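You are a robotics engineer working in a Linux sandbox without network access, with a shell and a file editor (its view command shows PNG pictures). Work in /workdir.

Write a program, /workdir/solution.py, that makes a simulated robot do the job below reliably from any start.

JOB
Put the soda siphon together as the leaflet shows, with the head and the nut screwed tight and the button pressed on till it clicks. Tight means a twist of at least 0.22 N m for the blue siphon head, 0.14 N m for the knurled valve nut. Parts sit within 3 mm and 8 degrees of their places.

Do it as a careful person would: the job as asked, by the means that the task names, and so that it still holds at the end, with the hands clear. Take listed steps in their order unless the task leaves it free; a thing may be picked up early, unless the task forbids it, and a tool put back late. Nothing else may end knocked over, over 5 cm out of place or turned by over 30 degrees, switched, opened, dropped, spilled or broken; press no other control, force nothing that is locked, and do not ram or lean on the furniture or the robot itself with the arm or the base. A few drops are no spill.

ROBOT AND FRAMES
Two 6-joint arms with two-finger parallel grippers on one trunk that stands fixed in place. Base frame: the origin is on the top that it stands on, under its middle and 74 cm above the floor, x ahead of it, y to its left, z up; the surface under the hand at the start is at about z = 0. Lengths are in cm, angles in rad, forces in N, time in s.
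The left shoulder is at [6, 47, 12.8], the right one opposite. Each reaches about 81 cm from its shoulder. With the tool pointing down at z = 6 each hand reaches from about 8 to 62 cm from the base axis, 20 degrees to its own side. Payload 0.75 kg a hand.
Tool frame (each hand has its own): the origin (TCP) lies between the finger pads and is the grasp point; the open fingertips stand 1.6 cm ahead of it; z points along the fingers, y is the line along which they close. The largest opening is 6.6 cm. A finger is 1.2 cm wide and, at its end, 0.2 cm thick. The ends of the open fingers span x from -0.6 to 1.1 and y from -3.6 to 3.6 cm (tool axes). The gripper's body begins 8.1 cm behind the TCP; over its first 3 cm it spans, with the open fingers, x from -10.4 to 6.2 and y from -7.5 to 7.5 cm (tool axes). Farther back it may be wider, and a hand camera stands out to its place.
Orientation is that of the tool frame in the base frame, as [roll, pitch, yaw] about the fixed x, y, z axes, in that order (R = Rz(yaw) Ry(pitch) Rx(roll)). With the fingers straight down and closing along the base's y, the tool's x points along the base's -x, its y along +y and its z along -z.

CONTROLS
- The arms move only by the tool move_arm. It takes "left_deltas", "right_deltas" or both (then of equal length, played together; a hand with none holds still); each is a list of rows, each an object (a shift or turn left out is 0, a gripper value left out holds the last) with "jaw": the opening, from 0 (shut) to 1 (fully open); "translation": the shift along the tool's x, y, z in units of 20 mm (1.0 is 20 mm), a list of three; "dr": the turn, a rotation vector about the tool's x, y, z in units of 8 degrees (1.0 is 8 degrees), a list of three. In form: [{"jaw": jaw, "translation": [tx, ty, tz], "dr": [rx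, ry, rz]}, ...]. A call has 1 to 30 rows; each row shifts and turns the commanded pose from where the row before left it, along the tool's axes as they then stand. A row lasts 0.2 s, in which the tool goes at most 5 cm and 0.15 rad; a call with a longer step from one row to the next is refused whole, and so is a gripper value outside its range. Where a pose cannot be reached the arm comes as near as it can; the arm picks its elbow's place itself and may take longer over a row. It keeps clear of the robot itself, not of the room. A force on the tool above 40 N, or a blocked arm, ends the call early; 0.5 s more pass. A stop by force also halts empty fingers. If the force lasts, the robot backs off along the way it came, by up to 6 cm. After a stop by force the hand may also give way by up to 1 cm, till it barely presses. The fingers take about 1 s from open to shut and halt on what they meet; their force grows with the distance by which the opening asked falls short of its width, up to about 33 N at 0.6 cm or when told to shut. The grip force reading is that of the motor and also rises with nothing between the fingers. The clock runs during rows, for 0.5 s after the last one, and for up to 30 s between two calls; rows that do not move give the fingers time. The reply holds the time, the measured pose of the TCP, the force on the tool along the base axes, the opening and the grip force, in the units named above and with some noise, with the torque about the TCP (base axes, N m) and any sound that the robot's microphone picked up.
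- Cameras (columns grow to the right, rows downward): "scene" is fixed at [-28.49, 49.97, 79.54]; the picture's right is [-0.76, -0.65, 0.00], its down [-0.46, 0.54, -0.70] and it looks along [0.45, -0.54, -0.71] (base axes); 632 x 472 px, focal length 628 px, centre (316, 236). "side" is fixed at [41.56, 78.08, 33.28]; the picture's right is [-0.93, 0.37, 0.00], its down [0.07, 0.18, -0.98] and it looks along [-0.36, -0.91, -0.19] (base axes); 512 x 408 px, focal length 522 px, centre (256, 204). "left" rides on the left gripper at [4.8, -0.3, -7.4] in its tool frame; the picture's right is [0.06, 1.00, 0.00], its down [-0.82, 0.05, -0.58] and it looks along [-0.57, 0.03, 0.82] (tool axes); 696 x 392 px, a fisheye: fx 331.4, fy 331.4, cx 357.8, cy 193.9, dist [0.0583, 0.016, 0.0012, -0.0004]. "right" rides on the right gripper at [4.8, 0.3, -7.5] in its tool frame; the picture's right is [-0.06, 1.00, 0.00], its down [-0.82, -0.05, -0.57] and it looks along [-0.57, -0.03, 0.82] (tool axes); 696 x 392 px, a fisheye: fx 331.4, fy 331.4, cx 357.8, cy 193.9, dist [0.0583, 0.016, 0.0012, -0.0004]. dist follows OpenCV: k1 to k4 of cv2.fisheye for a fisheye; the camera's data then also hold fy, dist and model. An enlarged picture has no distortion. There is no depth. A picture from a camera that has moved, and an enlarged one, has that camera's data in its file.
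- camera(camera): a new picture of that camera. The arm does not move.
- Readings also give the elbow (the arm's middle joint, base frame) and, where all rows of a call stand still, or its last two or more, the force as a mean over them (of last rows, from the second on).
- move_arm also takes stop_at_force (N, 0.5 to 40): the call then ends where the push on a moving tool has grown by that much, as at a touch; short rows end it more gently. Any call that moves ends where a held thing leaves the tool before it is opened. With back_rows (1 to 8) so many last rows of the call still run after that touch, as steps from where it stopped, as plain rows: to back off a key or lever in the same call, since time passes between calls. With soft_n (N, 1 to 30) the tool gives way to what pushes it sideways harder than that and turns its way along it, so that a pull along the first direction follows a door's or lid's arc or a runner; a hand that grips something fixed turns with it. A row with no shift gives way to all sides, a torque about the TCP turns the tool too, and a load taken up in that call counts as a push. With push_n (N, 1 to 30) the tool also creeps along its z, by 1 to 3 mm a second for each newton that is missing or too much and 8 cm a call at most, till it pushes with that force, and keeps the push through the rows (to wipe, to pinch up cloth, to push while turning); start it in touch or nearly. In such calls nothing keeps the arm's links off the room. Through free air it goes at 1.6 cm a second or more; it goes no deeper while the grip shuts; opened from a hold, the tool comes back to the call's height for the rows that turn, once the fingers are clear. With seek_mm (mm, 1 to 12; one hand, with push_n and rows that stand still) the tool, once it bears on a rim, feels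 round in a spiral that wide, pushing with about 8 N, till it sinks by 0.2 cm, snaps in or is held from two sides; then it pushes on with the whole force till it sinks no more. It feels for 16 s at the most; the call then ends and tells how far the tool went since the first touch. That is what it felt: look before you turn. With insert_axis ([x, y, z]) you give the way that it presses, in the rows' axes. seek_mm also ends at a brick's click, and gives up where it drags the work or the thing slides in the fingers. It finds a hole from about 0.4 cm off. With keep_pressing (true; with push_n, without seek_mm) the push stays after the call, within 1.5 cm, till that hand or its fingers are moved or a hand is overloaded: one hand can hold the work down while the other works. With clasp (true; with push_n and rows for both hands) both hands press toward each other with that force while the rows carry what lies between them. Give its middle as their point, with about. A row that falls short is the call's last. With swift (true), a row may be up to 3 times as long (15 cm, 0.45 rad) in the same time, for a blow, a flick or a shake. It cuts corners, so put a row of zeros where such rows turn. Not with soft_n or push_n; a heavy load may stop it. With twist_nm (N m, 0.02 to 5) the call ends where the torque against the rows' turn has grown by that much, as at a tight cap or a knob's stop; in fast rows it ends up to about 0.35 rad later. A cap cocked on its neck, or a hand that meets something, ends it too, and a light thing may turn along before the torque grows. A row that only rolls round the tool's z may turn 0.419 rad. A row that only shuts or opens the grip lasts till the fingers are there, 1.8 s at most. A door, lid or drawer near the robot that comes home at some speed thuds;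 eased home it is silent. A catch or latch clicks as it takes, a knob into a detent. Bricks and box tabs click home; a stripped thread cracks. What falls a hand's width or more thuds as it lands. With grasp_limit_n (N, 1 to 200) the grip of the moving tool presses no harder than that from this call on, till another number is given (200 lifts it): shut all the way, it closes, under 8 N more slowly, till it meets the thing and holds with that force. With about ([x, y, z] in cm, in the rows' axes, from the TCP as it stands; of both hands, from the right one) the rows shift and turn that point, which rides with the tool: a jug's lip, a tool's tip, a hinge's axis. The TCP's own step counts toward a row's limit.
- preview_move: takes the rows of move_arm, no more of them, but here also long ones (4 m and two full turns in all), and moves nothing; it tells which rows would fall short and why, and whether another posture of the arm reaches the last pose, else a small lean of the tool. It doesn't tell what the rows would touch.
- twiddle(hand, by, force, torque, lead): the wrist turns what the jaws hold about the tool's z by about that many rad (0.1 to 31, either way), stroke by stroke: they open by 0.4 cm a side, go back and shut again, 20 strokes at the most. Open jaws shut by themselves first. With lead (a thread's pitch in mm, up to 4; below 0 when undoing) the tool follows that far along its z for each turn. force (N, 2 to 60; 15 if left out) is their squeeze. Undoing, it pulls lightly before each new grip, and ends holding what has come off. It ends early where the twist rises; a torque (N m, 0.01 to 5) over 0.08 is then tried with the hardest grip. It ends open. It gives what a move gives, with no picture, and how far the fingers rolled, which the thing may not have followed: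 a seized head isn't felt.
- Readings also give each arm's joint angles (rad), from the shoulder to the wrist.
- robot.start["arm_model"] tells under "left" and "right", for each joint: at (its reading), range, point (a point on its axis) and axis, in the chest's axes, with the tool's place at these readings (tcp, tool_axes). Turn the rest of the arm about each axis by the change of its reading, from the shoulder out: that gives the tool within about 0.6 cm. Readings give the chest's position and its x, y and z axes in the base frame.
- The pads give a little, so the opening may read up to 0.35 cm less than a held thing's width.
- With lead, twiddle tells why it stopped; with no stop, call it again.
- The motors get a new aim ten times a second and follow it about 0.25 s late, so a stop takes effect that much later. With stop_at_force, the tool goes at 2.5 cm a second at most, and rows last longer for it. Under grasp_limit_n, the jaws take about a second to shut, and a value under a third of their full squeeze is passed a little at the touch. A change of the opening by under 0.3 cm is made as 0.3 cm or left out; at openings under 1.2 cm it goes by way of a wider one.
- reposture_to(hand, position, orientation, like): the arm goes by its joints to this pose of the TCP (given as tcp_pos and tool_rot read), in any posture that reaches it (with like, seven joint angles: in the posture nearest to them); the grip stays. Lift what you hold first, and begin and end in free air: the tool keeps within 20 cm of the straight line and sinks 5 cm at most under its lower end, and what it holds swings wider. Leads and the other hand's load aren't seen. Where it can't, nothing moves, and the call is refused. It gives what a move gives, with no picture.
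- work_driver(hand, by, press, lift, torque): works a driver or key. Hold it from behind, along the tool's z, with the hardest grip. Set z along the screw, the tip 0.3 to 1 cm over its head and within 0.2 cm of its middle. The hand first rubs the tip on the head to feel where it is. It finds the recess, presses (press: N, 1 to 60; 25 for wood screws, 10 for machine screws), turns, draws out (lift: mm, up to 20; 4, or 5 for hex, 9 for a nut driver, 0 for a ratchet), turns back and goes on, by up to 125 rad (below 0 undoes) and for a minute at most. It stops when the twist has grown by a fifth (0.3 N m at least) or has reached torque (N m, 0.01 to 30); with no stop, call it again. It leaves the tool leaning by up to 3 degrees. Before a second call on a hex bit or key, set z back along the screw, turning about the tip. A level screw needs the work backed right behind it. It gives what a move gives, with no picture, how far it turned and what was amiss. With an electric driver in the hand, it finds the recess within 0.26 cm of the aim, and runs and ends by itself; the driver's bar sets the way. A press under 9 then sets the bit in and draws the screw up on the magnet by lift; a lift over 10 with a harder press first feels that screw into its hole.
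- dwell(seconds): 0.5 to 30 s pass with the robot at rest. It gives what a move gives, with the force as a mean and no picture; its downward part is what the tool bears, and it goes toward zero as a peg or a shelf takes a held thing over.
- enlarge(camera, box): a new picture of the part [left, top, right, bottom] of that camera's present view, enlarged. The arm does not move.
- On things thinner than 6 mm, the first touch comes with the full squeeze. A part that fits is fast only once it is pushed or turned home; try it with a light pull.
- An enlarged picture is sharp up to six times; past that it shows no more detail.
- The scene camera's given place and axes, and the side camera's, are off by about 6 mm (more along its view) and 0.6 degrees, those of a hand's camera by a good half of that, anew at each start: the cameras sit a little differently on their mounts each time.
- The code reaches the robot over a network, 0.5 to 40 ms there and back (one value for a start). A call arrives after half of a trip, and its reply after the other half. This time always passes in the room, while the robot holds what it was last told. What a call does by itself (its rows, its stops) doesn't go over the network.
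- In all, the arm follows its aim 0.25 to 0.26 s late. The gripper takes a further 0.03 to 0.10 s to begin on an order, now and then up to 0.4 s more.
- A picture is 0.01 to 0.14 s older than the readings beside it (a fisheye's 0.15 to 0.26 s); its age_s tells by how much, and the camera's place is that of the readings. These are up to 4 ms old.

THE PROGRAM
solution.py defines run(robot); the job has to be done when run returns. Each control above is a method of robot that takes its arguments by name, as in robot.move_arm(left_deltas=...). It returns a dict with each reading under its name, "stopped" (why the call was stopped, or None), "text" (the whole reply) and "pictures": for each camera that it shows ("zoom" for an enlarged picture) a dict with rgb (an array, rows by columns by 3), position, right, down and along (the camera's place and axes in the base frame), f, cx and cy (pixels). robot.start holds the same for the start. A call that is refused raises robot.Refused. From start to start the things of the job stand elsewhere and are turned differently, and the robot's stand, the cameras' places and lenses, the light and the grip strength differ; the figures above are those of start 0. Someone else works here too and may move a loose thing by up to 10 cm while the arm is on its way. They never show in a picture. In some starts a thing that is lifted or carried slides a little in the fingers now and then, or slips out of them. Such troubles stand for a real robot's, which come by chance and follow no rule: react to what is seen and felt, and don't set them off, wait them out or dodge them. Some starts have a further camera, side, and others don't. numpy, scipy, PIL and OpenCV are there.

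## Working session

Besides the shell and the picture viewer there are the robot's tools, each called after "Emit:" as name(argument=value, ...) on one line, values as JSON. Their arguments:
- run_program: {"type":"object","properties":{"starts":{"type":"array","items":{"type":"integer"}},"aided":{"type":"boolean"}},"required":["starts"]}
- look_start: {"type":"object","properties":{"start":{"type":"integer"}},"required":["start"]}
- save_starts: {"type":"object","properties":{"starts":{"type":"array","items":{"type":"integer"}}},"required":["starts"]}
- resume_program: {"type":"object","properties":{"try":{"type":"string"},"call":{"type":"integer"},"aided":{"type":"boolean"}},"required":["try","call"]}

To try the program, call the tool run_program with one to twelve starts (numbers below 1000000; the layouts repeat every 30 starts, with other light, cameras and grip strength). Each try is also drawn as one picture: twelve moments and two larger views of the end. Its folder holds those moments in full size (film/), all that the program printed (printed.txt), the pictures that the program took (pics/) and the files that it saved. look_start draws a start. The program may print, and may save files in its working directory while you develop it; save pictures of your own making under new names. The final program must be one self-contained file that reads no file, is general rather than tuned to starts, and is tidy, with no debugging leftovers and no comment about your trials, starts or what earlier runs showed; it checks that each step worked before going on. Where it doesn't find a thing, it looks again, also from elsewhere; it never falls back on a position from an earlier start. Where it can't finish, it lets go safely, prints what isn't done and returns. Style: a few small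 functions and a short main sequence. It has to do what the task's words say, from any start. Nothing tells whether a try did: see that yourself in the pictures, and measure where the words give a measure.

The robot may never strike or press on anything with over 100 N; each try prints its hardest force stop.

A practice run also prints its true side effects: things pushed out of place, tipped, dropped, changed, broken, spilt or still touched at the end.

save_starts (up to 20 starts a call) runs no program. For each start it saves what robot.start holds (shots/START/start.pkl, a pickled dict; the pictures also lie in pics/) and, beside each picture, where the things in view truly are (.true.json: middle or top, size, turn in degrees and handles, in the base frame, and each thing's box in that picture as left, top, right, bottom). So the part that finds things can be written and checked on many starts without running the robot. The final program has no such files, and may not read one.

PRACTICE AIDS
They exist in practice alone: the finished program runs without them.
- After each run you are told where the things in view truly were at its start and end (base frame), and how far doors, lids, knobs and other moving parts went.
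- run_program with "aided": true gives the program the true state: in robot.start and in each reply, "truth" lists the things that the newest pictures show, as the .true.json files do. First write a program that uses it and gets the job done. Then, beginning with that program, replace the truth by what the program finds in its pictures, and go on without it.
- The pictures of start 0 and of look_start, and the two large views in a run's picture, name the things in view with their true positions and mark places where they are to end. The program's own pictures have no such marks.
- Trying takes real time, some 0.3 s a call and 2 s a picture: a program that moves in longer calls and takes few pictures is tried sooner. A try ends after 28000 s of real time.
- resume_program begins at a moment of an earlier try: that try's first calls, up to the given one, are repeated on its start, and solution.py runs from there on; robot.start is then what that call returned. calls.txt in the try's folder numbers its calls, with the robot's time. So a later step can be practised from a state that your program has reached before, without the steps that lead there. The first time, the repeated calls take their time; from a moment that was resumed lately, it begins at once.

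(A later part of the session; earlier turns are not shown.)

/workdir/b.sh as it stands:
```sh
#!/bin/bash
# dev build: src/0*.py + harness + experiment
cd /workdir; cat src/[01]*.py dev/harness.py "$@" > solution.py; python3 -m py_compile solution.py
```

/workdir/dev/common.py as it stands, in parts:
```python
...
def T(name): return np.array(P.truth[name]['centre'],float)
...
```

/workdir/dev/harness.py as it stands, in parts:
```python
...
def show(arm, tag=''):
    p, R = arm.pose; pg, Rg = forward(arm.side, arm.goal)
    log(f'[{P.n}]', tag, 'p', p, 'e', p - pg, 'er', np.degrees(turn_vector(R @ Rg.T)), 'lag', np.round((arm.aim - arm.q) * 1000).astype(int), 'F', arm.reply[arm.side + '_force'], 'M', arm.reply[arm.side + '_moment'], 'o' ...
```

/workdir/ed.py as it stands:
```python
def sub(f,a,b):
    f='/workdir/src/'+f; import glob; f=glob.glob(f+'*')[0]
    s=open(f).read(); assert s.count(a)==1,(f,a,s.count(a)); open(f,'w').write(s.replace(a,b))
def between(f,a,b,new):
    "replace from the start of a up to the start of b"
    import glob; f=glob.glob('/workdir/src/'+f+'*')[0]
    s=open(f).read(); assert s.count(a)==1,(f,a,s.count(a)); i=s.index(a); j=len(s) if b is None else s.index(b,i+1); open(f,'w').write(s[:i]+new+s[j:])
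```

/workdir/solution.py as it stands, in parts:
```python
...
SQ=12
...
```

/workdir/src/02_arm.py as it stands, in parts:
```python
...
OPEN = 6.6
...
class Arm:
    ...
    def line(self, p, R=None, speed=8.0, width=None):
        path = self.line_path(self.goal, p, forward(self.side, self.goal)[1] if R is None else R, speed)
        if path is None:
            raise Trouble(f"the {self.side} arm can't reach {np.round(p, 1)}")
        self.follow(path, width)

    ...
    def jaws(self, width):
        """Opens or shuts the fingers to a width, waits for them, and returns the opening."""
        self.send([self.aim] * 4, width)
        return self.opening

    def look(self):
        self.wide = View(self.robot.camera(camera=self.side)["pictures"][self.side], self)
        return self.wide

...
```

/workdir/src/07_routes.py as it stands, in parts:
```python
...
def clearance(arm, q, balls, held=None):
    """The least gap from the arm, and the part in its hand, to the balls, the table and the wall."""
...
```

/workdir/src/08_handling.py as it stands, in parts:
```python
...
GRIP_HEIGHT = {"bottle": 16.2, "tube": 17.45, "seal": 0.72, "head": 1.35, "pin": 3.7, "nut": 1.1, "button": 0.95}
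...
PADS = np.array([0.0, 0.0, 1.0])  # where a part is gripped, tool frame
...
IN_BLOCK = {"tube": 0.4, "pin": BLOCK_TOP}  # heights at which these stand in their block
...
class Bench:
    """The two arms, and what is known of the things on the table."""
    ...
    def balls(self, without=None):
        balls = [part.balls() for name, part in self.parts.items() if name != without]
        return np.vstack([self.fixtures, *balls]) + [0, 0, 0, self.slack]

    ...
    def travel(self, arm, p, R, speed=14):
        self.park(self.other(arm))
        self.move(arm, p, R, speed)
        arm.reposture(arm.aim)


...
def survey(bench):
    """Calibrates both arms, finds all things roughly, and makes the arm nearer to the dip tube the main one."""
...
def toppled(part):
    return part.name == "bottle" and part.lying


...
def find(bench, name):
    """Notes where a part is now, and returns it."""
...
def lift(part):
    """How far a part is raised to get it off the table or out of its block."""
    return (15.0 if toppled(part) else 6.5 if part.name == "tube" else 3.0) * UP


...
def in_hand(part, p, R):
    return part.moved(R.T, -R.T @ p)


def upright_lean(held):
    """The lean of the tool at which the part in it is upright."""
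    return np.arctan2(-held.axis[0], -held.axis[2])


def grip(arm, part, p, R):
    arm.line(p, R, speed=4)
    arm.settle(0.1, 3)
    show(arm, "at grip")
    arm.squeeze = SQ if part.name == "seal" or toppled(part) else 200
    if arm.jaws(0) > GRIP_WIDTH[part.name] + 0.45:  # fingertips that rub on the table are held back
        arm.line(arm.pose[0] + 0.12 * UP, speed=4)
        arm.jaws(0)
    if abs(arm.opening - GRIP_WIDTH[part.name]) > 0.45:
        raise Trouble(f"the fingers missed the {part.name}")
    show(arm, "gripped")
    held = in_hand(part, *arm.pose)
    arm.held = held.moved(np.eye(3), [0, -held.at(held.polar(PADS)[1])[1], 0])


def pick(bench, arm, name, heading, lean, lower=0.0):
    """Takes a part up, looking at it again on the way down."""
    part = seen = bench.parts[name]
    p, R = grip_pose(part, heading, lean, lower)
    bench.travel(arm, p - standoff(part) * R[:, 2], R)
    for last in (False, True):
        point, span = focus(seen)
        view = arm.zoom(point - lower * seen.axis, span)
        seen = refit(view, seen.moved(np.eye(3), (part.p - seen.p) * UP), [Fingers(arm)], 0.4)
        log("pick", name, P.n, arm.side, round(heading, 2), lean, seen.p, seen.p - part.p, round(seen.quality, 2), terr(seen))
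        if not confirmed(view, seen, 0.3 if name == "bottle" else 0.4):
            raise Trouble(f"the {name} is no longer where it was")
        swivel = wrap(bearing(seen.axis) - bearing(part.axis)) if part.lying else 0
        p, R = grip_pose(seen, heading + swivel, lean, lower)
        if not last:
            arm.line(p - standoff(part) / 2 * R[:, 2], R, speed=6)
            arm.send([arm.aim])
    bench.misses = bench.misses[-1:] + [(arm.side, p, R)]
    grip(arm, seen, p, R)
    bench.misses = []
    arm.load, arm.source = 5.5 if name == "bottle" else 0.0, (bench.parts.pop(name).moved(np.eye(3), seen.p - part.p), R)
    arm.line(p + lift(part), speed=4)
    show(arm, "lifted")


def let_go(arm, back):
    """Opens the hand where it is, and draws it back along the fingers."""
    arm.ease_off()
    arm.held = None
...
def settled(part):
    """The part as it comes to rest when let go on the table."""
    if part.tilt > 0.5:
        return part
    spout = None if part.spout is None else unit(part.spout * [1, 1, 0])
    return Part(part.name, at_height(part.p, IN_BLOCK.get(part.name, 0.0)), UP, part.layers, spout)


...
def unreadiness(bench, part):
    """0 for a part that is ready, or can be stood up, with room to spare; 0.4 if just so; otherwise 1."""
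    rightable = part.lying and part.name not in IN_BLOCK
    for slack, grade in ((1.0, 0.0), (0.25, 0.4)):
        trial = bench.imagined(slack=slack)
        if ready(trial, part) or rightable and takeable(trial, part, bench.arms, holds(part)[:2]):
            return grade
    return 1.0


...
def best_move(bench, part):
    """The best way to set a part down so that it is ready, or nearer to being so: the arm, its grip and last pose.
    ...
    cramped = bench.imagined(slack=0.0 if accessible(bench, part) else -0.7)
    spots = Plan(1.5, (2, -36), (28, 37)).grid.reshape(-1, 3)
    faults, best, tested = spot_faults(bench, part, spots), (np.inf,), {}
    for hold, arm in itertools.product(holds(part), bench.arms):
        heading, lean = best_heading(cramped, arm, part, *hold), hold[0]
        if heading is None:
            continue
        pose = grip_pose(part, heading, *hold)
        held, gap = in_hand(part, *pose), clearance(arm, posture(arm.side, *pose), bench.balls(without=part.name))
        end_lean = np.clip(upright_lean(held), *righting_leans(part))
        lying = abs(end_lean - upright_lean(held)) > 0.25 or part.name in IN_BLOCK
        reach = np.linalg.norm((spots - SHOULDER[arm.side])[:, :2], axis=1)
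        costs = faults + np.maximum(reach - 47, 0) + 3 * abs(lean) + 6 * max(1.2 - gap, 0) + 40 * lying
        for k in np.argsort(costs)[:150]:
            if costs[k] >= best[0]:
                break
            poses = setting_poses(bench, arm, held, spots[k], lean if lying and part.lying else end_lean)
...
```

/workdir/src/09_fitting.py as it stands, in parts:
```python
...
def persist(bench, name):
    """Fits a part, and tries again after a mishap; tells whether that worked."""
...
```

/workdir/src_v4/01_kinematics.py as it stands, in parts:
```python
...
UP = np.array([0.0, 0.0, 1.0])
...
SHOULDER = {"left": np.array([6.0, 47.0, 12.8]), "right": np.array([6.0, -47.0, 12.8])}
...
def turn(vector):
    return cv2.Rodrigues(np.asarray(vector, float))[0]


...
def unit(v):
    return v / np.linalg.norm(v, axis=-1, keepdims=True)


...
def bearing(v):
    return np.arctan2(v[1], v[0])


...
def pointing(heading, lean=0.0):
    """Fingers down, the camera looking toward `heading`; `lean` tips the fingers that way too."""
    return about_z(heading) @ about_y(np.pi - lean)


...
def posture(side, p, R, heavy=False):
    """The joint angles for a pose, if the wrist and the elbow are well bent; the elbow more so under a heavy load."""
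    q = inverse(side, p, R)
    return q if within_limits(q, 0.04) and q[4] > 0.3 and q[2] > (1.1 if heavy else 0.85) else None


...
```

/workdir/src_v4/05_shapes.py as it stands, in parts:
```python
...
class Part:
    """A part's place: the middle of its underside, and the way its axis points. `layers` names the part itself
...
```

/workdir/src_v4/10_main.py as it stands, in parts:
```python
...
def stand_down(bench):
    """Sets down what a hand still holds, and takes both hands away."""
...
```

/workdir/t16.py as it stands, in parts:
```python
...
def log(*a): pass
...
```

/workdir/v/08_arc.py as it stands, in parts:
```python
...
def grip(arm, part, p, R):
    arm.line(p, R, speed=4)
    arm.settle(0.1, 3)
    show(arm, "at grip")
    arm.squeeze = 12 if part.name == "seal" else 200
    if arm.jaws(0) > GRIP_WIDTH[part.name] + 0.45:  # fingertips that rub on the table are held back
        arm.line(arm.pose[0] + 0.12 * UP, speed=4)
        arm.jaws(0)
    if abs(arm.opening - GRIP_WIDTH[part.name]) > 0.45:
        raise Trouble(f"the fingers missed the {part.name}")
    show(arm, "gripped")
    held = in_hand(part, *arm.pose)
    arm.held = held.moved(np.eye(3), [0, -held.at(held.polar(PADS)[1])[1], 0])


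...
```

```bash
cd /workdir; python3 - <<'E'
from ed import *
sub('08','''def upright_lean(held):''','''def lifted(part, p, R):
    """How a part is in the hand once it is off the table: a fallen bottle hangs upright by then."""
    if toppled(part):
        part = Part("bottle", p + R @ PADS - (GRIP_HEIGHT["bottle"] + 0.5) * UP, layers=part.layers)
    return in_hand(part, p, R)


def upright_lean(held):''')
sub('08','arm.squeeze = SQ if','arm.squeeze = 12 if')
sub('08','''    arm.line(p + lift(part), speed=4)
    show(arm, "lifted")
''','''    arm.line(p + lift(part), speed=4)
    if toppled(part):  # the light grip has let it swing
        arm.squeeze, arm.held = 200, lifted(part, p, R)
        arm.jaws(0)
        arm.source = settled(arm.carried), R
    show(arm, "lifted")
''')
sub('08','held, gap = in_hand(part, *pose), clearance','held, gap = lifted(part, *pose), clearance')
sub('08','rightable = part.lying and part.name not in IN_BLOCK','rightable = part.lying and part.name not in IN_BLOCK and not toppled(part)')
E
cat > dev/topple.py <<'E'
def topple(b,k):
    rng=np.random.default_rng(k)
    part=find(b,'bottle')
    arm,hold,pose=best_move(b,part)
    pick(b,arm,'bottle',*hold)
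    low=b.balls(); low=low[low[:,2]<8]
    for _ in range(4000):
        c=np.array([rng.uniform(8,30),rng.uniform(-25,25),0]); R=pointing(bearing(c-SHOULDER[arm.side])+rng.uniform(-2.4,2.4),upright_lean(arm.held))
        d=unit(R[:,0]*[1,1,0])*rng.choice([-1,1]); p=c-R@arm.held.p
        pivot=c+4.8*d; arc=[pivot+turn(np.cross(UP,d)*a)@(p+R@PADS-pivot)-R@PADS for a in np.linspace(0,.85,8)]
        room=min(np.min(np.linalg.norm(low[:,:2]-(c+s*d)[:2],axis=1)-low[:,3]) for s in (0,5,10,15))
        if room>5.5-_/1500 and min(clearance(arm,posture(arm.side,q,R,True),b.balls()) for q in arc)>1: break
    log('topple at',c,d,room,_)
    b.travel(arm,p+3*UP,R,speed=10); arm.line(p+.1*UP,speed=4); arm.load=0
    for q in arc[1:]: arm.line(q,speed=6)
    arm.look(); log('before drop',P.truth['bottle'])
    b.parts['bottle']=Part('bottle',c)
    arm.held=None; arm.jaws(OPEN); arm.line(arm.pose[0]+8*UP); P.dwell(seconds=5); arm.look(); log('after drop',P.truth['bottle'])
def experiment(robot):
    b=Bench(robot); survey(b); find(b,'head')
    k=int(abs(T('bottle')[0])*10)
    for _ in range(3):
        try: topple(b,k); break
        except Trouble as e:
            log('topple trouble',e)
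            if 'no longer' not in str(e): break
    ok=persist(b,'bottle'); b.main.look(); log('RESULT',ok,P.truth['bottle'])
    stand_down(b)
E
sed -n 1,200p dev/common.py | head -120; (timeout 550 python3 t39.py bottle lie 0 14 > /tmp/a1.txt 2>&1 &  timeout 550 python3 t39.py bottle lie 15 29 > /tmp/a2.txt 2>&1; wait); cat /tmp/a1.txt /tmp/a2.txt; nproc
```

```text
import base64, zlib
def T(name): return np.array(P.truth[name]['centre'],float)
def terr(part):
    t=P.truth.get(part.name)
    if t is None: return ''
    c=np.array(t['centre'],float)
    return 'terr %s tilt %s'%(part.at(part.shape.height/2)-c,t['tilt'])
def checkpoint(bench,tag):
    st=dict(parts={k:(p.name,p.p,p.axis,p.layers,p.spout) for k,p in bench.parts.items()},fixtures=np.float32(bench.fixtures),main=bench.arms.index(bench.main),
      arms=[dict(offsets=a.offsets,mount=a.mount,way=a.way,load=a.load,wall=a.wall,goal=a.goal,aim=a.aim,wood=a.wood,wood_blue=a.wood_blue,unhidden=np.uint8(a.unhidden),
         source=None if a.source is None else ((a.source[0].name,a.source[0].p,a.source[0].axis,a.source[0].layers,a.source[0].spout),a.source[1]),held=None if a.held is None else (a.held.name,a.held.p,a.held.axis,a.held.layers,a.held.spout)) for a in bench.arms],extra={k:v for k,v in bench.__dict__.items() if k not in('arms','main','helper','fixtures','parts')})
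    n=P.n+globals().get('N0',0)
    open(f'ck_{tag}.txt','w').write(f'N0={n}\nCK='+repr(base64.b64encode(zlib.compress(pickle.dumps(st))).decode())+'\n')
    log('CHECKPOINT',tag,'call',n,'t',P.t)
def restore(robot):
    st=pickle.loads(zlib.decompress(base64.b64decode(CK)))
    b=Bench(robot)
    b.parts={k:Part(*v) for k,v in st['parts'].items()}; b.fixtures=np.float64(st['fixtures']); b.main=b.arms[st['main']]; b.helper=b.other(b.main); b.__dict__.update(st['extra'])
    for a,d in zip(b.arms,st['arms']):
        a.wood_blue=75; a.__dict__.update(d); a.unhidden=np.float32(a.unhidden); a.held=None if d['held'] is None else Part(*d['held']); a.source=d.get('source') and (Part(*d['source'][0]),d['source'][1]); a.look()
    return b
0 drop(22,15) -138 bott:M0.0>(10,29)L bott:M0.0>(10,29)L bott:M0.0>(10,29)L bott:M0.0>(10,29)L bott:M0.0>(10,29)L FAIL the bottle can't be brought to the main arm | 6s
1 drop(12,25) -57 bott:M0.0>(11,29)L bott:M0.0>(11,29)L bott:M0.0>(11,29)L bott:M0.0>(11,29)L bott:M0.0>(11,29)L FAIL the bottle can't be brought to the main arm | 12s
2 drop(26,-8) 39 bott:M0.3>(12,-34)L bott:M0.0>(12,-36)L bott:M0.0>(12,-37)L bott:M0.0>(12,-37)L bott:M0.0>(12,-37)L FAIL the bottle can't be brought to the main arm | 1s
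3 drop(29,-6) -60 bott:H0.3!0.5 FAIL no way to [10.97  5.71 32.66] | 2s
4 drop(6,14) 126 bott:M0.0>(37,14)L bott:M0.0>(37,14)L bott:M0.0>(37,14)L bott:M0.0>(37,14)L bott:M0.0>(37,13)L FAIL the bottle can't be brought to the main arm | 10s
5 drop(19,30) -115 bott:H0.0 FAIL no way to [27.5  7.5 32.7] | 2s
6 drop(17,14) 39 bott:M0.3>(6,33)L bott:M0.0>(6,34)L bott:M0.0>(6,34)L bott:M0.0>(6,34)L bott:M0.0>(6,34)L FAIL the bottle can't be brought to the main arm | 1s
7 drop(16,8) 13 bott:M0.0>(7,-0)L bott:M0.0>(7,0)L bott:M0.0>(7,0)L bott:M0.0>(7,0)L bott:M0.0>(7,0)L FAIL the bottle can't be brought to the main arm | 1s
8 drop(24,11) 48 bott:M0.0>(7,0)L bott:M0.0>(7,0)L bott:M0.0>(7,1)L bott:M0.0>(6,0)L bott:M0.0>(7,0)L FAIL the bottle can't be brought to the main arm | 1s
9 drop(8,9) -24 bott:M0.0>(5,32)L bott:M0.0>(5,34)L bott:M0.0>(6,34)L bott:M0.0>(5,34)L bott:M0.0>(5,34)L FAIL the bottle can't be brought to the main arm | 1s
10 drop(8,-17) -46 bott:H0.6>(4,28)L bott:M0.0>(14,42)L bott:M0.0>(14,42)L bott:M0.0>(14,42)L bott:M0.0>(14,42)L FAIL the bottle can't be brought to the main arm | 2s
11 drop(26,-2) 30 bott:H0.6>(6,-4)L bott:M0.0>(7,1)L bott:M0.0>(7,0)L bott:M0.0>(7,0)L bott:M0.0>(7,-0)L FAIL the bottle can't be brought to the main arm | 2s
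12 drop(7,13) -36 bott:M0.0>(8,33)L bott:M0.0>(7,32)L bott:M0.0>(8,32)L bott:M0.0>(8,33)L bott:M0.0>(8,33)L FAIL the bottle can't be brought to the main arm | 1s
13 drop(28,-17) 81 bott:M0.0>(16,-37)L bott:M0.0>(15,-39)L bott:M0.0>(15,-39)L bott:M0.0>(15,-39)L bott:M0.0>(15,-39)L FAIL the bottle can't be brought to the main arm | 1s
14 drop(28,-1) -88 bott:H0.6>(7,28)L bott:M0.0>(6,34)L bott:M0.0>(6,34)L bott:M0.0>(6,34)L bott:M0.0>(6,34)L FAIL the bottle can't be brought to the main arm | 2s
15 drop(32,35) 95 bott:M0.0>(-0,3)L bott:M0.0>(0,4)L bott:M0.0>(-0,3)L bott:M0.0>(-1,4)L bott:M0.0>(-0,4)L FAIL the bottle can't be brought to the main arm | 1s
16 drop(17,3) -108 bott:M0.3>(4,36)L bott:M0.0>(5,36)L bott:M0.0>(5,36)L bott:M0.0>(4,36)L bott:M0.0>(4,35)L FAIL the bottle can't be brought to the main arm | 2s
17 drop(7,9) -49 bott:M0.0>(6,31)L bott:M0.0>(7,31)L bott:M0.0>(6,31)L bott:M0.0>(6,31)L bott:M0.0>(6,31)L FAIL the bottle can't be brought to the main arm | 1s
18 drop(23,-26) -140 bott:M0.0>(38,-9)L bott:M0.0>(38,-8)L bott:M0.0>(38,-9)L bott:M0.0>(38,-9)L bott:M0.0>(38,-8)L FAIL the bottle can't be brought to the main arm | 1s
19 drop(26,9) -79 bott:M0.3>(4,34)L bott:M0.0>(4,34)L bott:M0.0>(4,34)L bott:M0.0>(4,34)L bott:M0.0>(4,34)L FAIL the bottle can't be brought to the main arm | 1s
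20 drop(14,10) -106 bott:M0.0>(6,31)L bott:M0.0>(6,31)L bott:M0.0>(6,31)L bott:M0.0>(6,32)L bott:M0.0>(6,31)L FAIL the bottle can't be brought to the main arm | 1s
21 drop(1,27) 94 bott:M0.3!-0.2>(4,34)L bott:M0.0>(5,34)L bott:M0.0>(5,34)L bott:M0.0>(5,34)L bott:M0.0>(5,34)L FAIL the bottle can't be brought to the main arm | 1s
22 drop(-5,24) 40 bott:H0.6>(8,5)L bott:M0.0>(25,-5)L bott:M0.0>(31,-4)L bott:M0.0>(35,-6)L bott:M0.0>(36,-6)L FAIL the bottle can't be brought to the main arm | 2s
23 drop(21,-16) -61 bott:H0.6>(7,28)L bott:M0.0>(6,35)L bott:M0.0>(6,34)L bott:M0.0>(7,34)L bott:M0.0>(6,34)L FAIL the bottle can't be brought to the main arm | 7s
24 drop(19,11) -42 bott:M0.0>(7,34)L bott:M0.0>(6,34)L bott:M0.0>(6,34)L bott:M0.0>(6,34)L bott:M0.0>(6,34)L FAIL the bottle can't be brought to the main arm | 1s
25 drop(29,30) 88 bott:M0.3>(-0,1)L bott:M0.0>(-0,0)L bott:M0.0>(0,0)L bott:M0.0>(-0,1)L bott:M0.0>(0,1)L FAIL the bottle can't be brought to the main arm | 36s
26 drop(10,29) -138 bott:M0.0>(4,34)L bott:M0.0>(4,34)L bott:M0.0>(4,34)L bott:M0.0>(5,34)L bott:M0.0>(4,34)L FAIL the bottle can't be brought to the main arm | 1s
27 drop(37,-38) -82 bott:H0.6>(7,-5)L bott:M0.0>(6,-3)L bott:M0.0>(7,-3)L bott:M0.0>(7,-3)L bott:M0.0>(7,-3)L FAIL the bottle can't be brought to the main arm | 5s
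28 drop(0,-21) -10 bott:H0.6>(11,-11)L bott:M0.3>(-0,3)L bott:M0.0>(-0,4)L bott:M0.0>(-0,3)L bott:M0.0>(-1,3)L FAIL the bottle can't be brought to the main arm | 1s
29 drop(16,7) -1 bott:M0.0>(4,33)L bott:M0.0>(4,34)L bott:M0.0>(4,34)L bott:M0.0>(4,34)L bott:M0.0>(4,34)L FAIL the bottle can't be brought to the main arm | 1s
2
```

```bash
cd /workdir; cat t16.py; cat P.sh
```

```text
# offline planning test on layouts from truth, with noise and random moves
exec(open('off.py').read())
def log(*a): pass
def layout(n):
    d={}
    for f in glob.glob(f'/workdir/shots/{n}/pics/*.true.json'):
        for t in json.load(open(f))['things']: d[t['name'].split()[-1]]=t
    return d
def make(n,rng,jit=0):
    d=layout(n); b=Bench.__new__(Bench); b.arms=[FakeArm('left'),FakeArm('right')]; b.parts={}; b.slack=0; b.rise=0; b.misses=[]
    for a in b.arms: a.goal=a.read=PARK
    C={k:np.array(d[k]['centre'],float) for k in LOOKS}
    tube,pin=C['tube'],C['pin']
    fx=[MAST,PLINTHS,block_balls(tube,pin)]
    if n not in(2,5,13,18,22):
        x0,y0=(d['leaflet']['centre'][0]-9.65,d['leaflet']['centre'][1]) if 'leaflet' in d else (max(c[0] for c in C.values())+6,0)
        fx.append(np.array([[x0+k,y,min(1.4*(k+1),28)-1.5,1.2] for k in range(19) for y in np.arange(y0-21,y0+21.1,2)]))
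    b.fixtures=np.vstack(fx)
    for k in LOOKS: b.parts[k]=Part(k,at_height(C[k]+rng.normal(0,.15,3),IN_BLOCK.get(k,0)))
    ax=about_z(np.radians(d['head']['yaw']-92))@about_y(1.83)@UP
    sp=unit(np.cross(UP,ax))
    b.parts['head']=Part('head',at_height(C['head']-3.2*ax-1.75*sp,3.1),ax,spout=sp)
    for _ in range(jit):
        k=rng.choice(['bottle','seal','head','nut','button']); P0=b.parts[k]
        for _ in range(100):
            Q=P0.moved(np.eye(3),about_z(rng.uniform(0,6.3))[:,0]*rng.uniform(5,10))
            if k=='head': T=about_z(rng.uniform(0,6.3)); Q=Q.moved(T,Q.middle-T@Q.middle)
            o=b.balls(without=k); q=Q.balls()
            if (np.linalg.norm(o[:,None,:3]-q[None,:,:3],axis=-1)-o[:,None,3]-q[None,:,3]).min()>1 and -6<Q.p[0]<36 and abs(Q.p[1])<39: b.parts[k]=Q; break
    b.main,b.helper=sorted(b.arms, key=lambda arm: apart(SHOULDER[arm.side], tube)); b.main.wall=np.inf; b.helper.wall=57+32.2-abs(tube[1])
    return b
S=[]
def route0(arm,p,*a):
    if route(arm,p,*a) is None: raise Trouble(f'no way to {p}')
def find(b,name):
    if not viewpoint(b,name,focus(b.parts[name])[0],11,0): raise Trouble('NOVIEW '+name)
    return b.parts[name]
def pick(b,arm,name,heading,lean,lower=0):
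    part=b.parts[name]; gp=grip_pose(part,heading,lean,lower); arm.goal=PARK
    route0(arm,gp[0]-standoff(part)*gp[1][:,2],gp[1],b.balls(),14)
    g=clearance(arm,posture(arm.side,*gp),b.balls(without=name))
    arm.held=in_hand(part,*gp); del b.parts[name]; arm.goal=inverse(arm.side,gp[0]+lift(part),gp[1])
    S.append(f"{name[:4]}:{'M' if arm is b.main else 'H'}{lean:.1f}"+(f"!{g:.1f}" if g<.8 else ''))
def put(b,arm,p,R):
    route0(arm,p+lift(arm.held),R,b.balls(),10); part=b.parts[arm.held.name]=settled(arm.held.moved(R,p+RNG.normal(0,.2,3)*[1,1,0])); arm.held=None
    S[-1]+=f">({part.p[0]:.0f},{part.p[1]:.0f}){'L' if part.lying else ''}"
if __name__=='__main__':
  jit=int(sys.argv[1])
  for n in map(int,sys.argv[2:]):
    RNG=np.random.default_rng(n+100*jit); b=make(n%30,RNG,jit); S.clear(); t0=time.time()
    try:
        bring(b,'bottle')
        for name in list(SEATS)[1:]:
            fetch(b,name); S[-1]=S[-1][S[-1].index('!'):]+name if '!' in S[-1] else ''
            h=fitting_heading(b); route0(b.main,*sighting_pose(b.main.held,b.parts['bottle'],h),b.balls(),10)
            b.main.held=None; b.parts['bottle'].layers[name]=SEATS[name]
    except Trouble as e: S.append('FAIL '+str(e))
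    print(n,' '.join(s for s in S if s),'| %.0fs'%(time.time()-t0),flush=True)
#!/bin/bash
# offline planning on two cores: P.sh jit first last
cd /workdir; m=$(( ($2+$3)/2 ))
OMP_NUM_THREADS=1 timeout 560 python3 t16.py $1 $(seq $2 $m) > v/p0.txt 2>&1 &
OMP_NUM_THREADS=1 timeout 560 python3 t16.py $1 $(seq $((m+1)) $3) > v/p1.txt 2>&1; wait; cat v/p0.txt v/p1.txt | cut -c1-230
```

```bash
cd /workdir; sed -i 's/arm.held=in_hand(part,\*gp)/arm.held=lifted(part,*gp)/' t16.py; export OMP_NUM_THREADS=1; (timeout 550 python3 t39.py bottle lie 0 19 > /tmp/a1.txt 2>&1 &  timeout 550 python3 t39.py bottle lie 20 39 > /tmp/a2.txt 2>&1; wait); cat /tmp/a1.txt /tmp/a2.txt
```

```text
0 drop(22,15) -138 bott:M0.0>(14,13) | 1s
1 drop(12,25) -57 bott:M0.0>(15,14) | 2s
2 drop(26,-8) 39 bott:M0.3>(20,-19) | 0s
3 drop(29,-6) -60 bott:H0.3!0.5>(11,6) bott:M0.0>(6,17) | 1s
4 drop(6,14) 126 bott:M0.0>(26,25) | 4s
5 drop(19,30) -115 bott:H0.0>(28,7) bott:M0.6>(27,-27) | 1s
6 drop(17,14) 39 bott:M0.3>(6,17) | 0s
7 drop(16,8) 13 bott:M0.0>(6,16) | 0s
8 drop(24,11) 48 bott:M0.0>(7,16) | 0s
9 drop(8,9) -24 bott:M0.0>(3,16) | 0s
10 drop(8,-17) -46 bott:H0.6>(5,12) bott:M0.0>(28,33) | 3s
11 drop(26,-2) 30 bott:H0.6>(7,12) bott:M0.0>(7,17) | 2s
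12 drop(7,13) -36 bott:M0.0>(10,17) | 0s
13 drop(28,-17) 81 bott:M0.0>(28,-25) | 0s
14 drop(28,-1) -88 bott:H0.6>(7,12) bott:M0.0>(6,17) | 2s
15 drop(32,35) 95 bott:M0.0>(2,20) | 1s
16 drop(17,3) -108 bott:M0.3>(2,20) | 1s
17 drop(7,9) -49 bott:M0.0>(6,15) | 0s
18 drop(23,-26) -140 bott:M0.0>(28,-21) | 0s
19 drop(26,9) -79 bott:M0.3>(2,18) | 0s
20 drop(14,10) -106 bott:M0.0>(6,15) | 0s
21 drop(1,27) 94 bott:M0.3!-0.2>(2,18) | 0s
22 drop(-5,24) 40 bott:H0.6>(8,-11) bott:M0.0>(18,-20) | 1s
23 drop(21,-16) -61 bott:H0.6>(7,12) bott:M0.0>(6,17) | 7s
24 drop(19,11) -42 bott:M0.0>(8,18) | 0s
25 drop(29,30) 88 bott:M0.3>(2,17) | 9s
26 drop(10,29) -138 bott:M0.0>(2,18) | 0s
27 drop(37,-38) -82 bott:H0.6>(7,12) bott:M0.0>(6,13) bott:M0.0>(7,14) | 4s
28 drop(0,-21) -10 bott:H0.6>(13,5) bott:M0.0>(2,19) | 1s
29 drop(16,7) -1 bott:M0.0>(2,17) | 0s
30 drop(9,13) 172 bott:M0.0>(15,13) | 1s
31 drop(8,29) -16 bott:M0.3>(15,13) bott:M0.0>(16,14) | 5s
32 drop(21,-7) -67 bott:M0.0>(23,-18) | 0s
33 drop(25,1) 89 bott:M0.0>(6,17) | 0s
34 drop(26,14) -124 bott:M0.0>(26,26) | 2s
35 drop(24,28) 28 bott:H0.0>(28,7) bott:M0.6>(28,-27) | 1s
36 drop(35,11) 71 bott:M0.0!0.6>(8,18) | 0s
37 drop(16,8) -56 bott:M0.3>(8,18) | 0s
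38 drop(19,8) -40 bott:M0.3>(8,18) | 0s
39 drop(7,18) -80 bott:M0.0>(5,18) | 0s
```

```bash
cd /workdir; ./b.sh dev/common.py dev/topple.py; python3 -c "import ast;ast.parse(open('solution.py').read())"
```

```text
(no output)
```

Emit:
run_program(starts=[60,67,72,74,78,104], aided=true)

```text
start 60: the program ran to its end; ended at 279 s after 165 calls; force stops 0; side effects: none; picture: runs/040_start60/film.png
truly, at the start (base frame, cm): steel siphon bottle middle [12.4, 6.1, 8.8], turned -92.0 degrees; dip tube middle [21.0, 32.2, 9.2], turned -90.0 degrees; red neck seal middle [7.1, 22.2, 0.5], turned -30.0 degrees; brass valve pin middle [21.0, 25.8, 6.4], turned -90.0 degrees; blue siphon head middle [19.4, -5.2, 1.6], turned 176.0 degrees; knurled valve nut middle [5.4, -13.4, 0.9], turned 58.0 degrees; red thumb button middle [19.3, -25.5, 0.8], turned 66.0 degrees; leaflet middle [42.5, 9.4, 13.3], turned -88.0 degrees
truly, at the end (base frame, cm): steel siphon bottle middle [13.8, 14.2, 8.8], turned 126.0 degrees; dip tube middle [21.0, 32.2, 9.2], turned -90.0 degrees; red neck seal middle [7.1, 22.2, 0.5], turned -30.0 degrees; brass valve pin middle [21.0, 25.8, 6.4], turned -90.0 degrees; blue siphon head middle [19.4, -5.2, 1.6], turned 176.0 degrees; knurled valve nut middle [5.4, -13.4, 0.9], turned 58.0 degrees; red thumb button middle [19.3, -25.5, 0.8], turned 66.0 degrees; leaflet middle [42.5, 9.4, 13.3], turned -88.0 degrees

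start 67: the program ran to its end; ended at 247 s after 143 calls; force stops 0; side effects: none; picture: runs/040_start67/film.png
truly, at the start (base frame, cm): steel siphon bottle middle [15.4, 7.6, 8.8], turned -5.0 degrees; dip tube middle [21.0, 32.2, 9.2], turned -90.0 degrees; red neck seal middle [37.7, 24.3, 0.5], turned 114.0 degrees; brass valve pin middle [21.0, 25.8, 6.4], turned -90.0 degrees; blue siphon head middle [25.9, -15.0, 1.6], turned 93.0 degrees; knurled valve nut middle [3.0, -12.9, 0.9], turned 53.0 degrees; red thumb button middle [21.1, -30.7, 0.8], turned -64.0 degrees; leaflet middle [45.1, -1.9, 13.3], turned -86.0 degrees
truly, at the end (base frame, cm): steel siphon bottle middle [7.6, 18.1, 8.8], turned 26.0 degrees; dip tube middle [21.0, 32.2, 9.2], turned -90.0 degrees; red neck seal middle [37.7, 24.3, 0.5], turned 114.0 degrees; brass valve pin middle [21.0, 25.8, 6.4], turned -90.0 degrees; blue siphon head middle [25.9, -15.0, 1.6], turned 93.0 degrees; knurled valve nut middle [3.0, -12.9, 0.9], turned 53.0 degrees; red thumb button middle [21.1, -30.7, 0.8], turned -64.0 degrees; leaflet middle [45.1, -1.9, 13.3], turned -86.0 degrees

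start 72: the program ran to its end; ended at 229 s after 131 calls; force stops 0; side effects: none; picture: runs/040_start72/film.png
truly, at the start (base frame, cm): steel siphon bottle middle [7.1, 14.7, 8.8], turned 134.0 degrees; dip tube middle [21.0, 32.2, 9.2], turned -90.0 degrees; red neck seal middle [2.3, 26.9, 0.5], turned 6.0 degrees; brass valve pin middle [21.0, 25.8, 6.4], turned -90.0 degrees; blue siphon head middle [24.9, 14.4, 1.6], turned 96.0 degrees; knurled valve nut middle [14.7, -14.6, 0.9], turned -165.0 degrees; red thumb button middle [18.4, -8.3, 0.8], turned -20.0 degrees
truly, at the end (base frame, cm): steel siphon bottle middle [9.4, 16.6, 8.8], turned 179.0 degrees; dip tube middle [21.0, 32.2, 9.2], turned -90.0 degrees; red neck seal middle [2.3, 26.9, 0.5], turned 6.0 degrees; brass valve pin middle [21.0, 25.8, 6.4], turned -90.0 degrees; blue siphon head middle [24.9, 14.4, 1.6], turned 96.0 degrees; knurled valve nut middle [14.7, -14.6, 0.9], turned -165.0 degrees; red thumb button middle [18.4, -8.3, 0.8], turned -20.0 degrees

start 74: the program ran to its end; ended at 249 s after 136 calls; force stops 0; side effects: none; picture: runs/040_start74/film.png
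truly, at the start (base frame, cm): steel siphon bottle middle [28.0, 5.7, 8.8], turned 123.0 degrees; dip tube middle [21.0, 22.2, 9.2], turned -90.0 degrees; red neck seal middle [12.9, 31.1, 0.5], turned 114.0 degrees; brass valve pin middle [21.0, 15.8, 6.4], turned -90.0 degrees; blue siphon head middle [17.6, -15.2, 1.6], turned -62.0 degrees; knurled valve nut middle [17.6, -24.9, 0.9], turned -122.0 degrees; red thumb button middle [-0.2, -17.6, 0.8], turned 145.0 degrees; leaflet middle [48.7, -13.3, 13.3], turned -88.0 degrees
truly, at the end (base frame, cm): steel siphon bottle middle [6.9, 17.1, 8.8], turned 145.0 degrees; dip tube middle [21.0, 22.2, 9.2], turned -90.0 degrees; red neck seal middle [12.9, 31.1, 0.5], turned 114.0 degrees; brass valve pin middle [21.0, 15.8, 6.4], turned -90.0 degrees; blue siphon head middle [17.6, -15.2, 1.6], turned -62.0 degrees; knurled valve nut middle [17.6, -24.9, 0.9], turned -122.0 degrees; red thumb button middle [-0.2, -17.6, 0.8], turned 145.0 degrees; leaflet middle [48.7, -13.3, 13.3], turned -88.0 degrees

start 78: the program ran to its end; ended at 179 s after 87 calls; force stops 1, the hardest at 44 N; side effects: sif bottle is still touched; picture: runs/040_start78/film.png
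truly, at the start (base frame, cm): steel siphon bottle middle [15.3, -34.1, 8.8], turned -105.0 degrees; dip tube middle [4.0, -27.2, 9.2], turned 90.0 degrees; red neck seal middle [10.4, 6.4, 0.5], turned -7.0 degrees; brass valve pin middle [4.0, -20.8, 6.4], turned 90.0 degrees; blue siphon head middle [22.3, 23.2, 1.6], turned 24.0 degrees; knurled valve nut middle [24.5, -8.5, 0.9], turned 59.0 degrees; red thumb button middle [12.1, 27.0, 0.8], turned -118.0 degrees
truly, at the end (base frame, cm): steel siphon bottle middle [24.5, -23.1, 8.9], turned 9.0 degrees; dip tube middle [4.0, -27.2, 9.2], turned 90.0 degrees; red neck seal middle [10.4, 6.4, 0.5], turned -7.0 degrees; brass valve pin middle [4.0, -20.8, 6.4], turned 90.0 degrees; blue siphon head middle [22.3, 23.2, 1.6], turned 24.0 degrees; knurled valve nut middle [24.5, -8.5, 0.9], turned 59.0 degrees; red thumb button middle [12.1, 27.0, 0.8], turned -118.0 degrees; leaflet middle [-16.5, -7.9, 13.3], turned 92.0 degrees
ok=persist(b,'bottle'); b.main.look(); log('RESULT',ok,P.truth['bottle'])
  File "solution.py", line 1862, in persist
    install(bench, name)
    ~~~~~~~^^^^^^^^^^^^^
  File "solution.py", line 1812, in install
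    bring(bench, name)
    ~~~~~^^^^^^^^^^^^^
  File "solution.py", line 1570, in bring
    part = find(bench, name)
  File "solution.py", line 1285, in find
    for point in search_points(bench, name):
                 ~~~~~~~~~~~~~^^^^^^^^^^^^^
  File "solution.py", line 1278, in search_points
    yield focus(bench.parts[name])[0]
                ~~~~~~~~~~~^^^^^^
KeyError: 'bottle'

start 104: the program ran to its end; ended at 235 s after 125 calls; force stops 0; side effects: none; picture: runs/040_start104/film.png
truly, at the start (base frame, cm): steel siphon bottle middle [28.0, 5.7, 8.8], turned 123.0 degrees; dip tube middle [21.0, 22.2, 9.2], turned -90.0 degrees; red neck seal middle [12.9, 31.1, 0.5], turned 114.0 degrees; brass valve pin middle [21.0, 15.8, 6.4], turned -90.0 degrees; blue siphon head middle [17.6, -15.2, 1.6], turned -62.0 degrees; knurled valve nut middle [17.6, -24.9, 0.9], turned -122.0 degrees; red thumb button middle [-0.2, -17.6, 0.8], turned 145.0 degrees; leaflet middle [48.7, -13.3, 13.3], turned -88.0 degrees
truly, at the end (base frame, cm): steel siphon bottle middle [6.8, 16.8, 8.8], turned 152.0 degrees; dip tube middle [21.0, 22.2, 9.2], turned -90.0 degrees; red neck seal middle [12.9, 31.1, 0.5], turned 114.0 degrees; brass valve pin middle [21.0, 15.8, 6.4], turned -90.0 degrees; blue siphon head middle [17.6, -15.2, 1.6], turned -62.0 degrees; knurled valve nut middle [17.6, -24.9, 0.9], turned -122.0 degrees; red thumb button middle [-0.2, -17.6, 0.8], turned 145.0 degrees; leaflet middle [48.7, -13.3, 13.3], turned -88.0 degrees
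```

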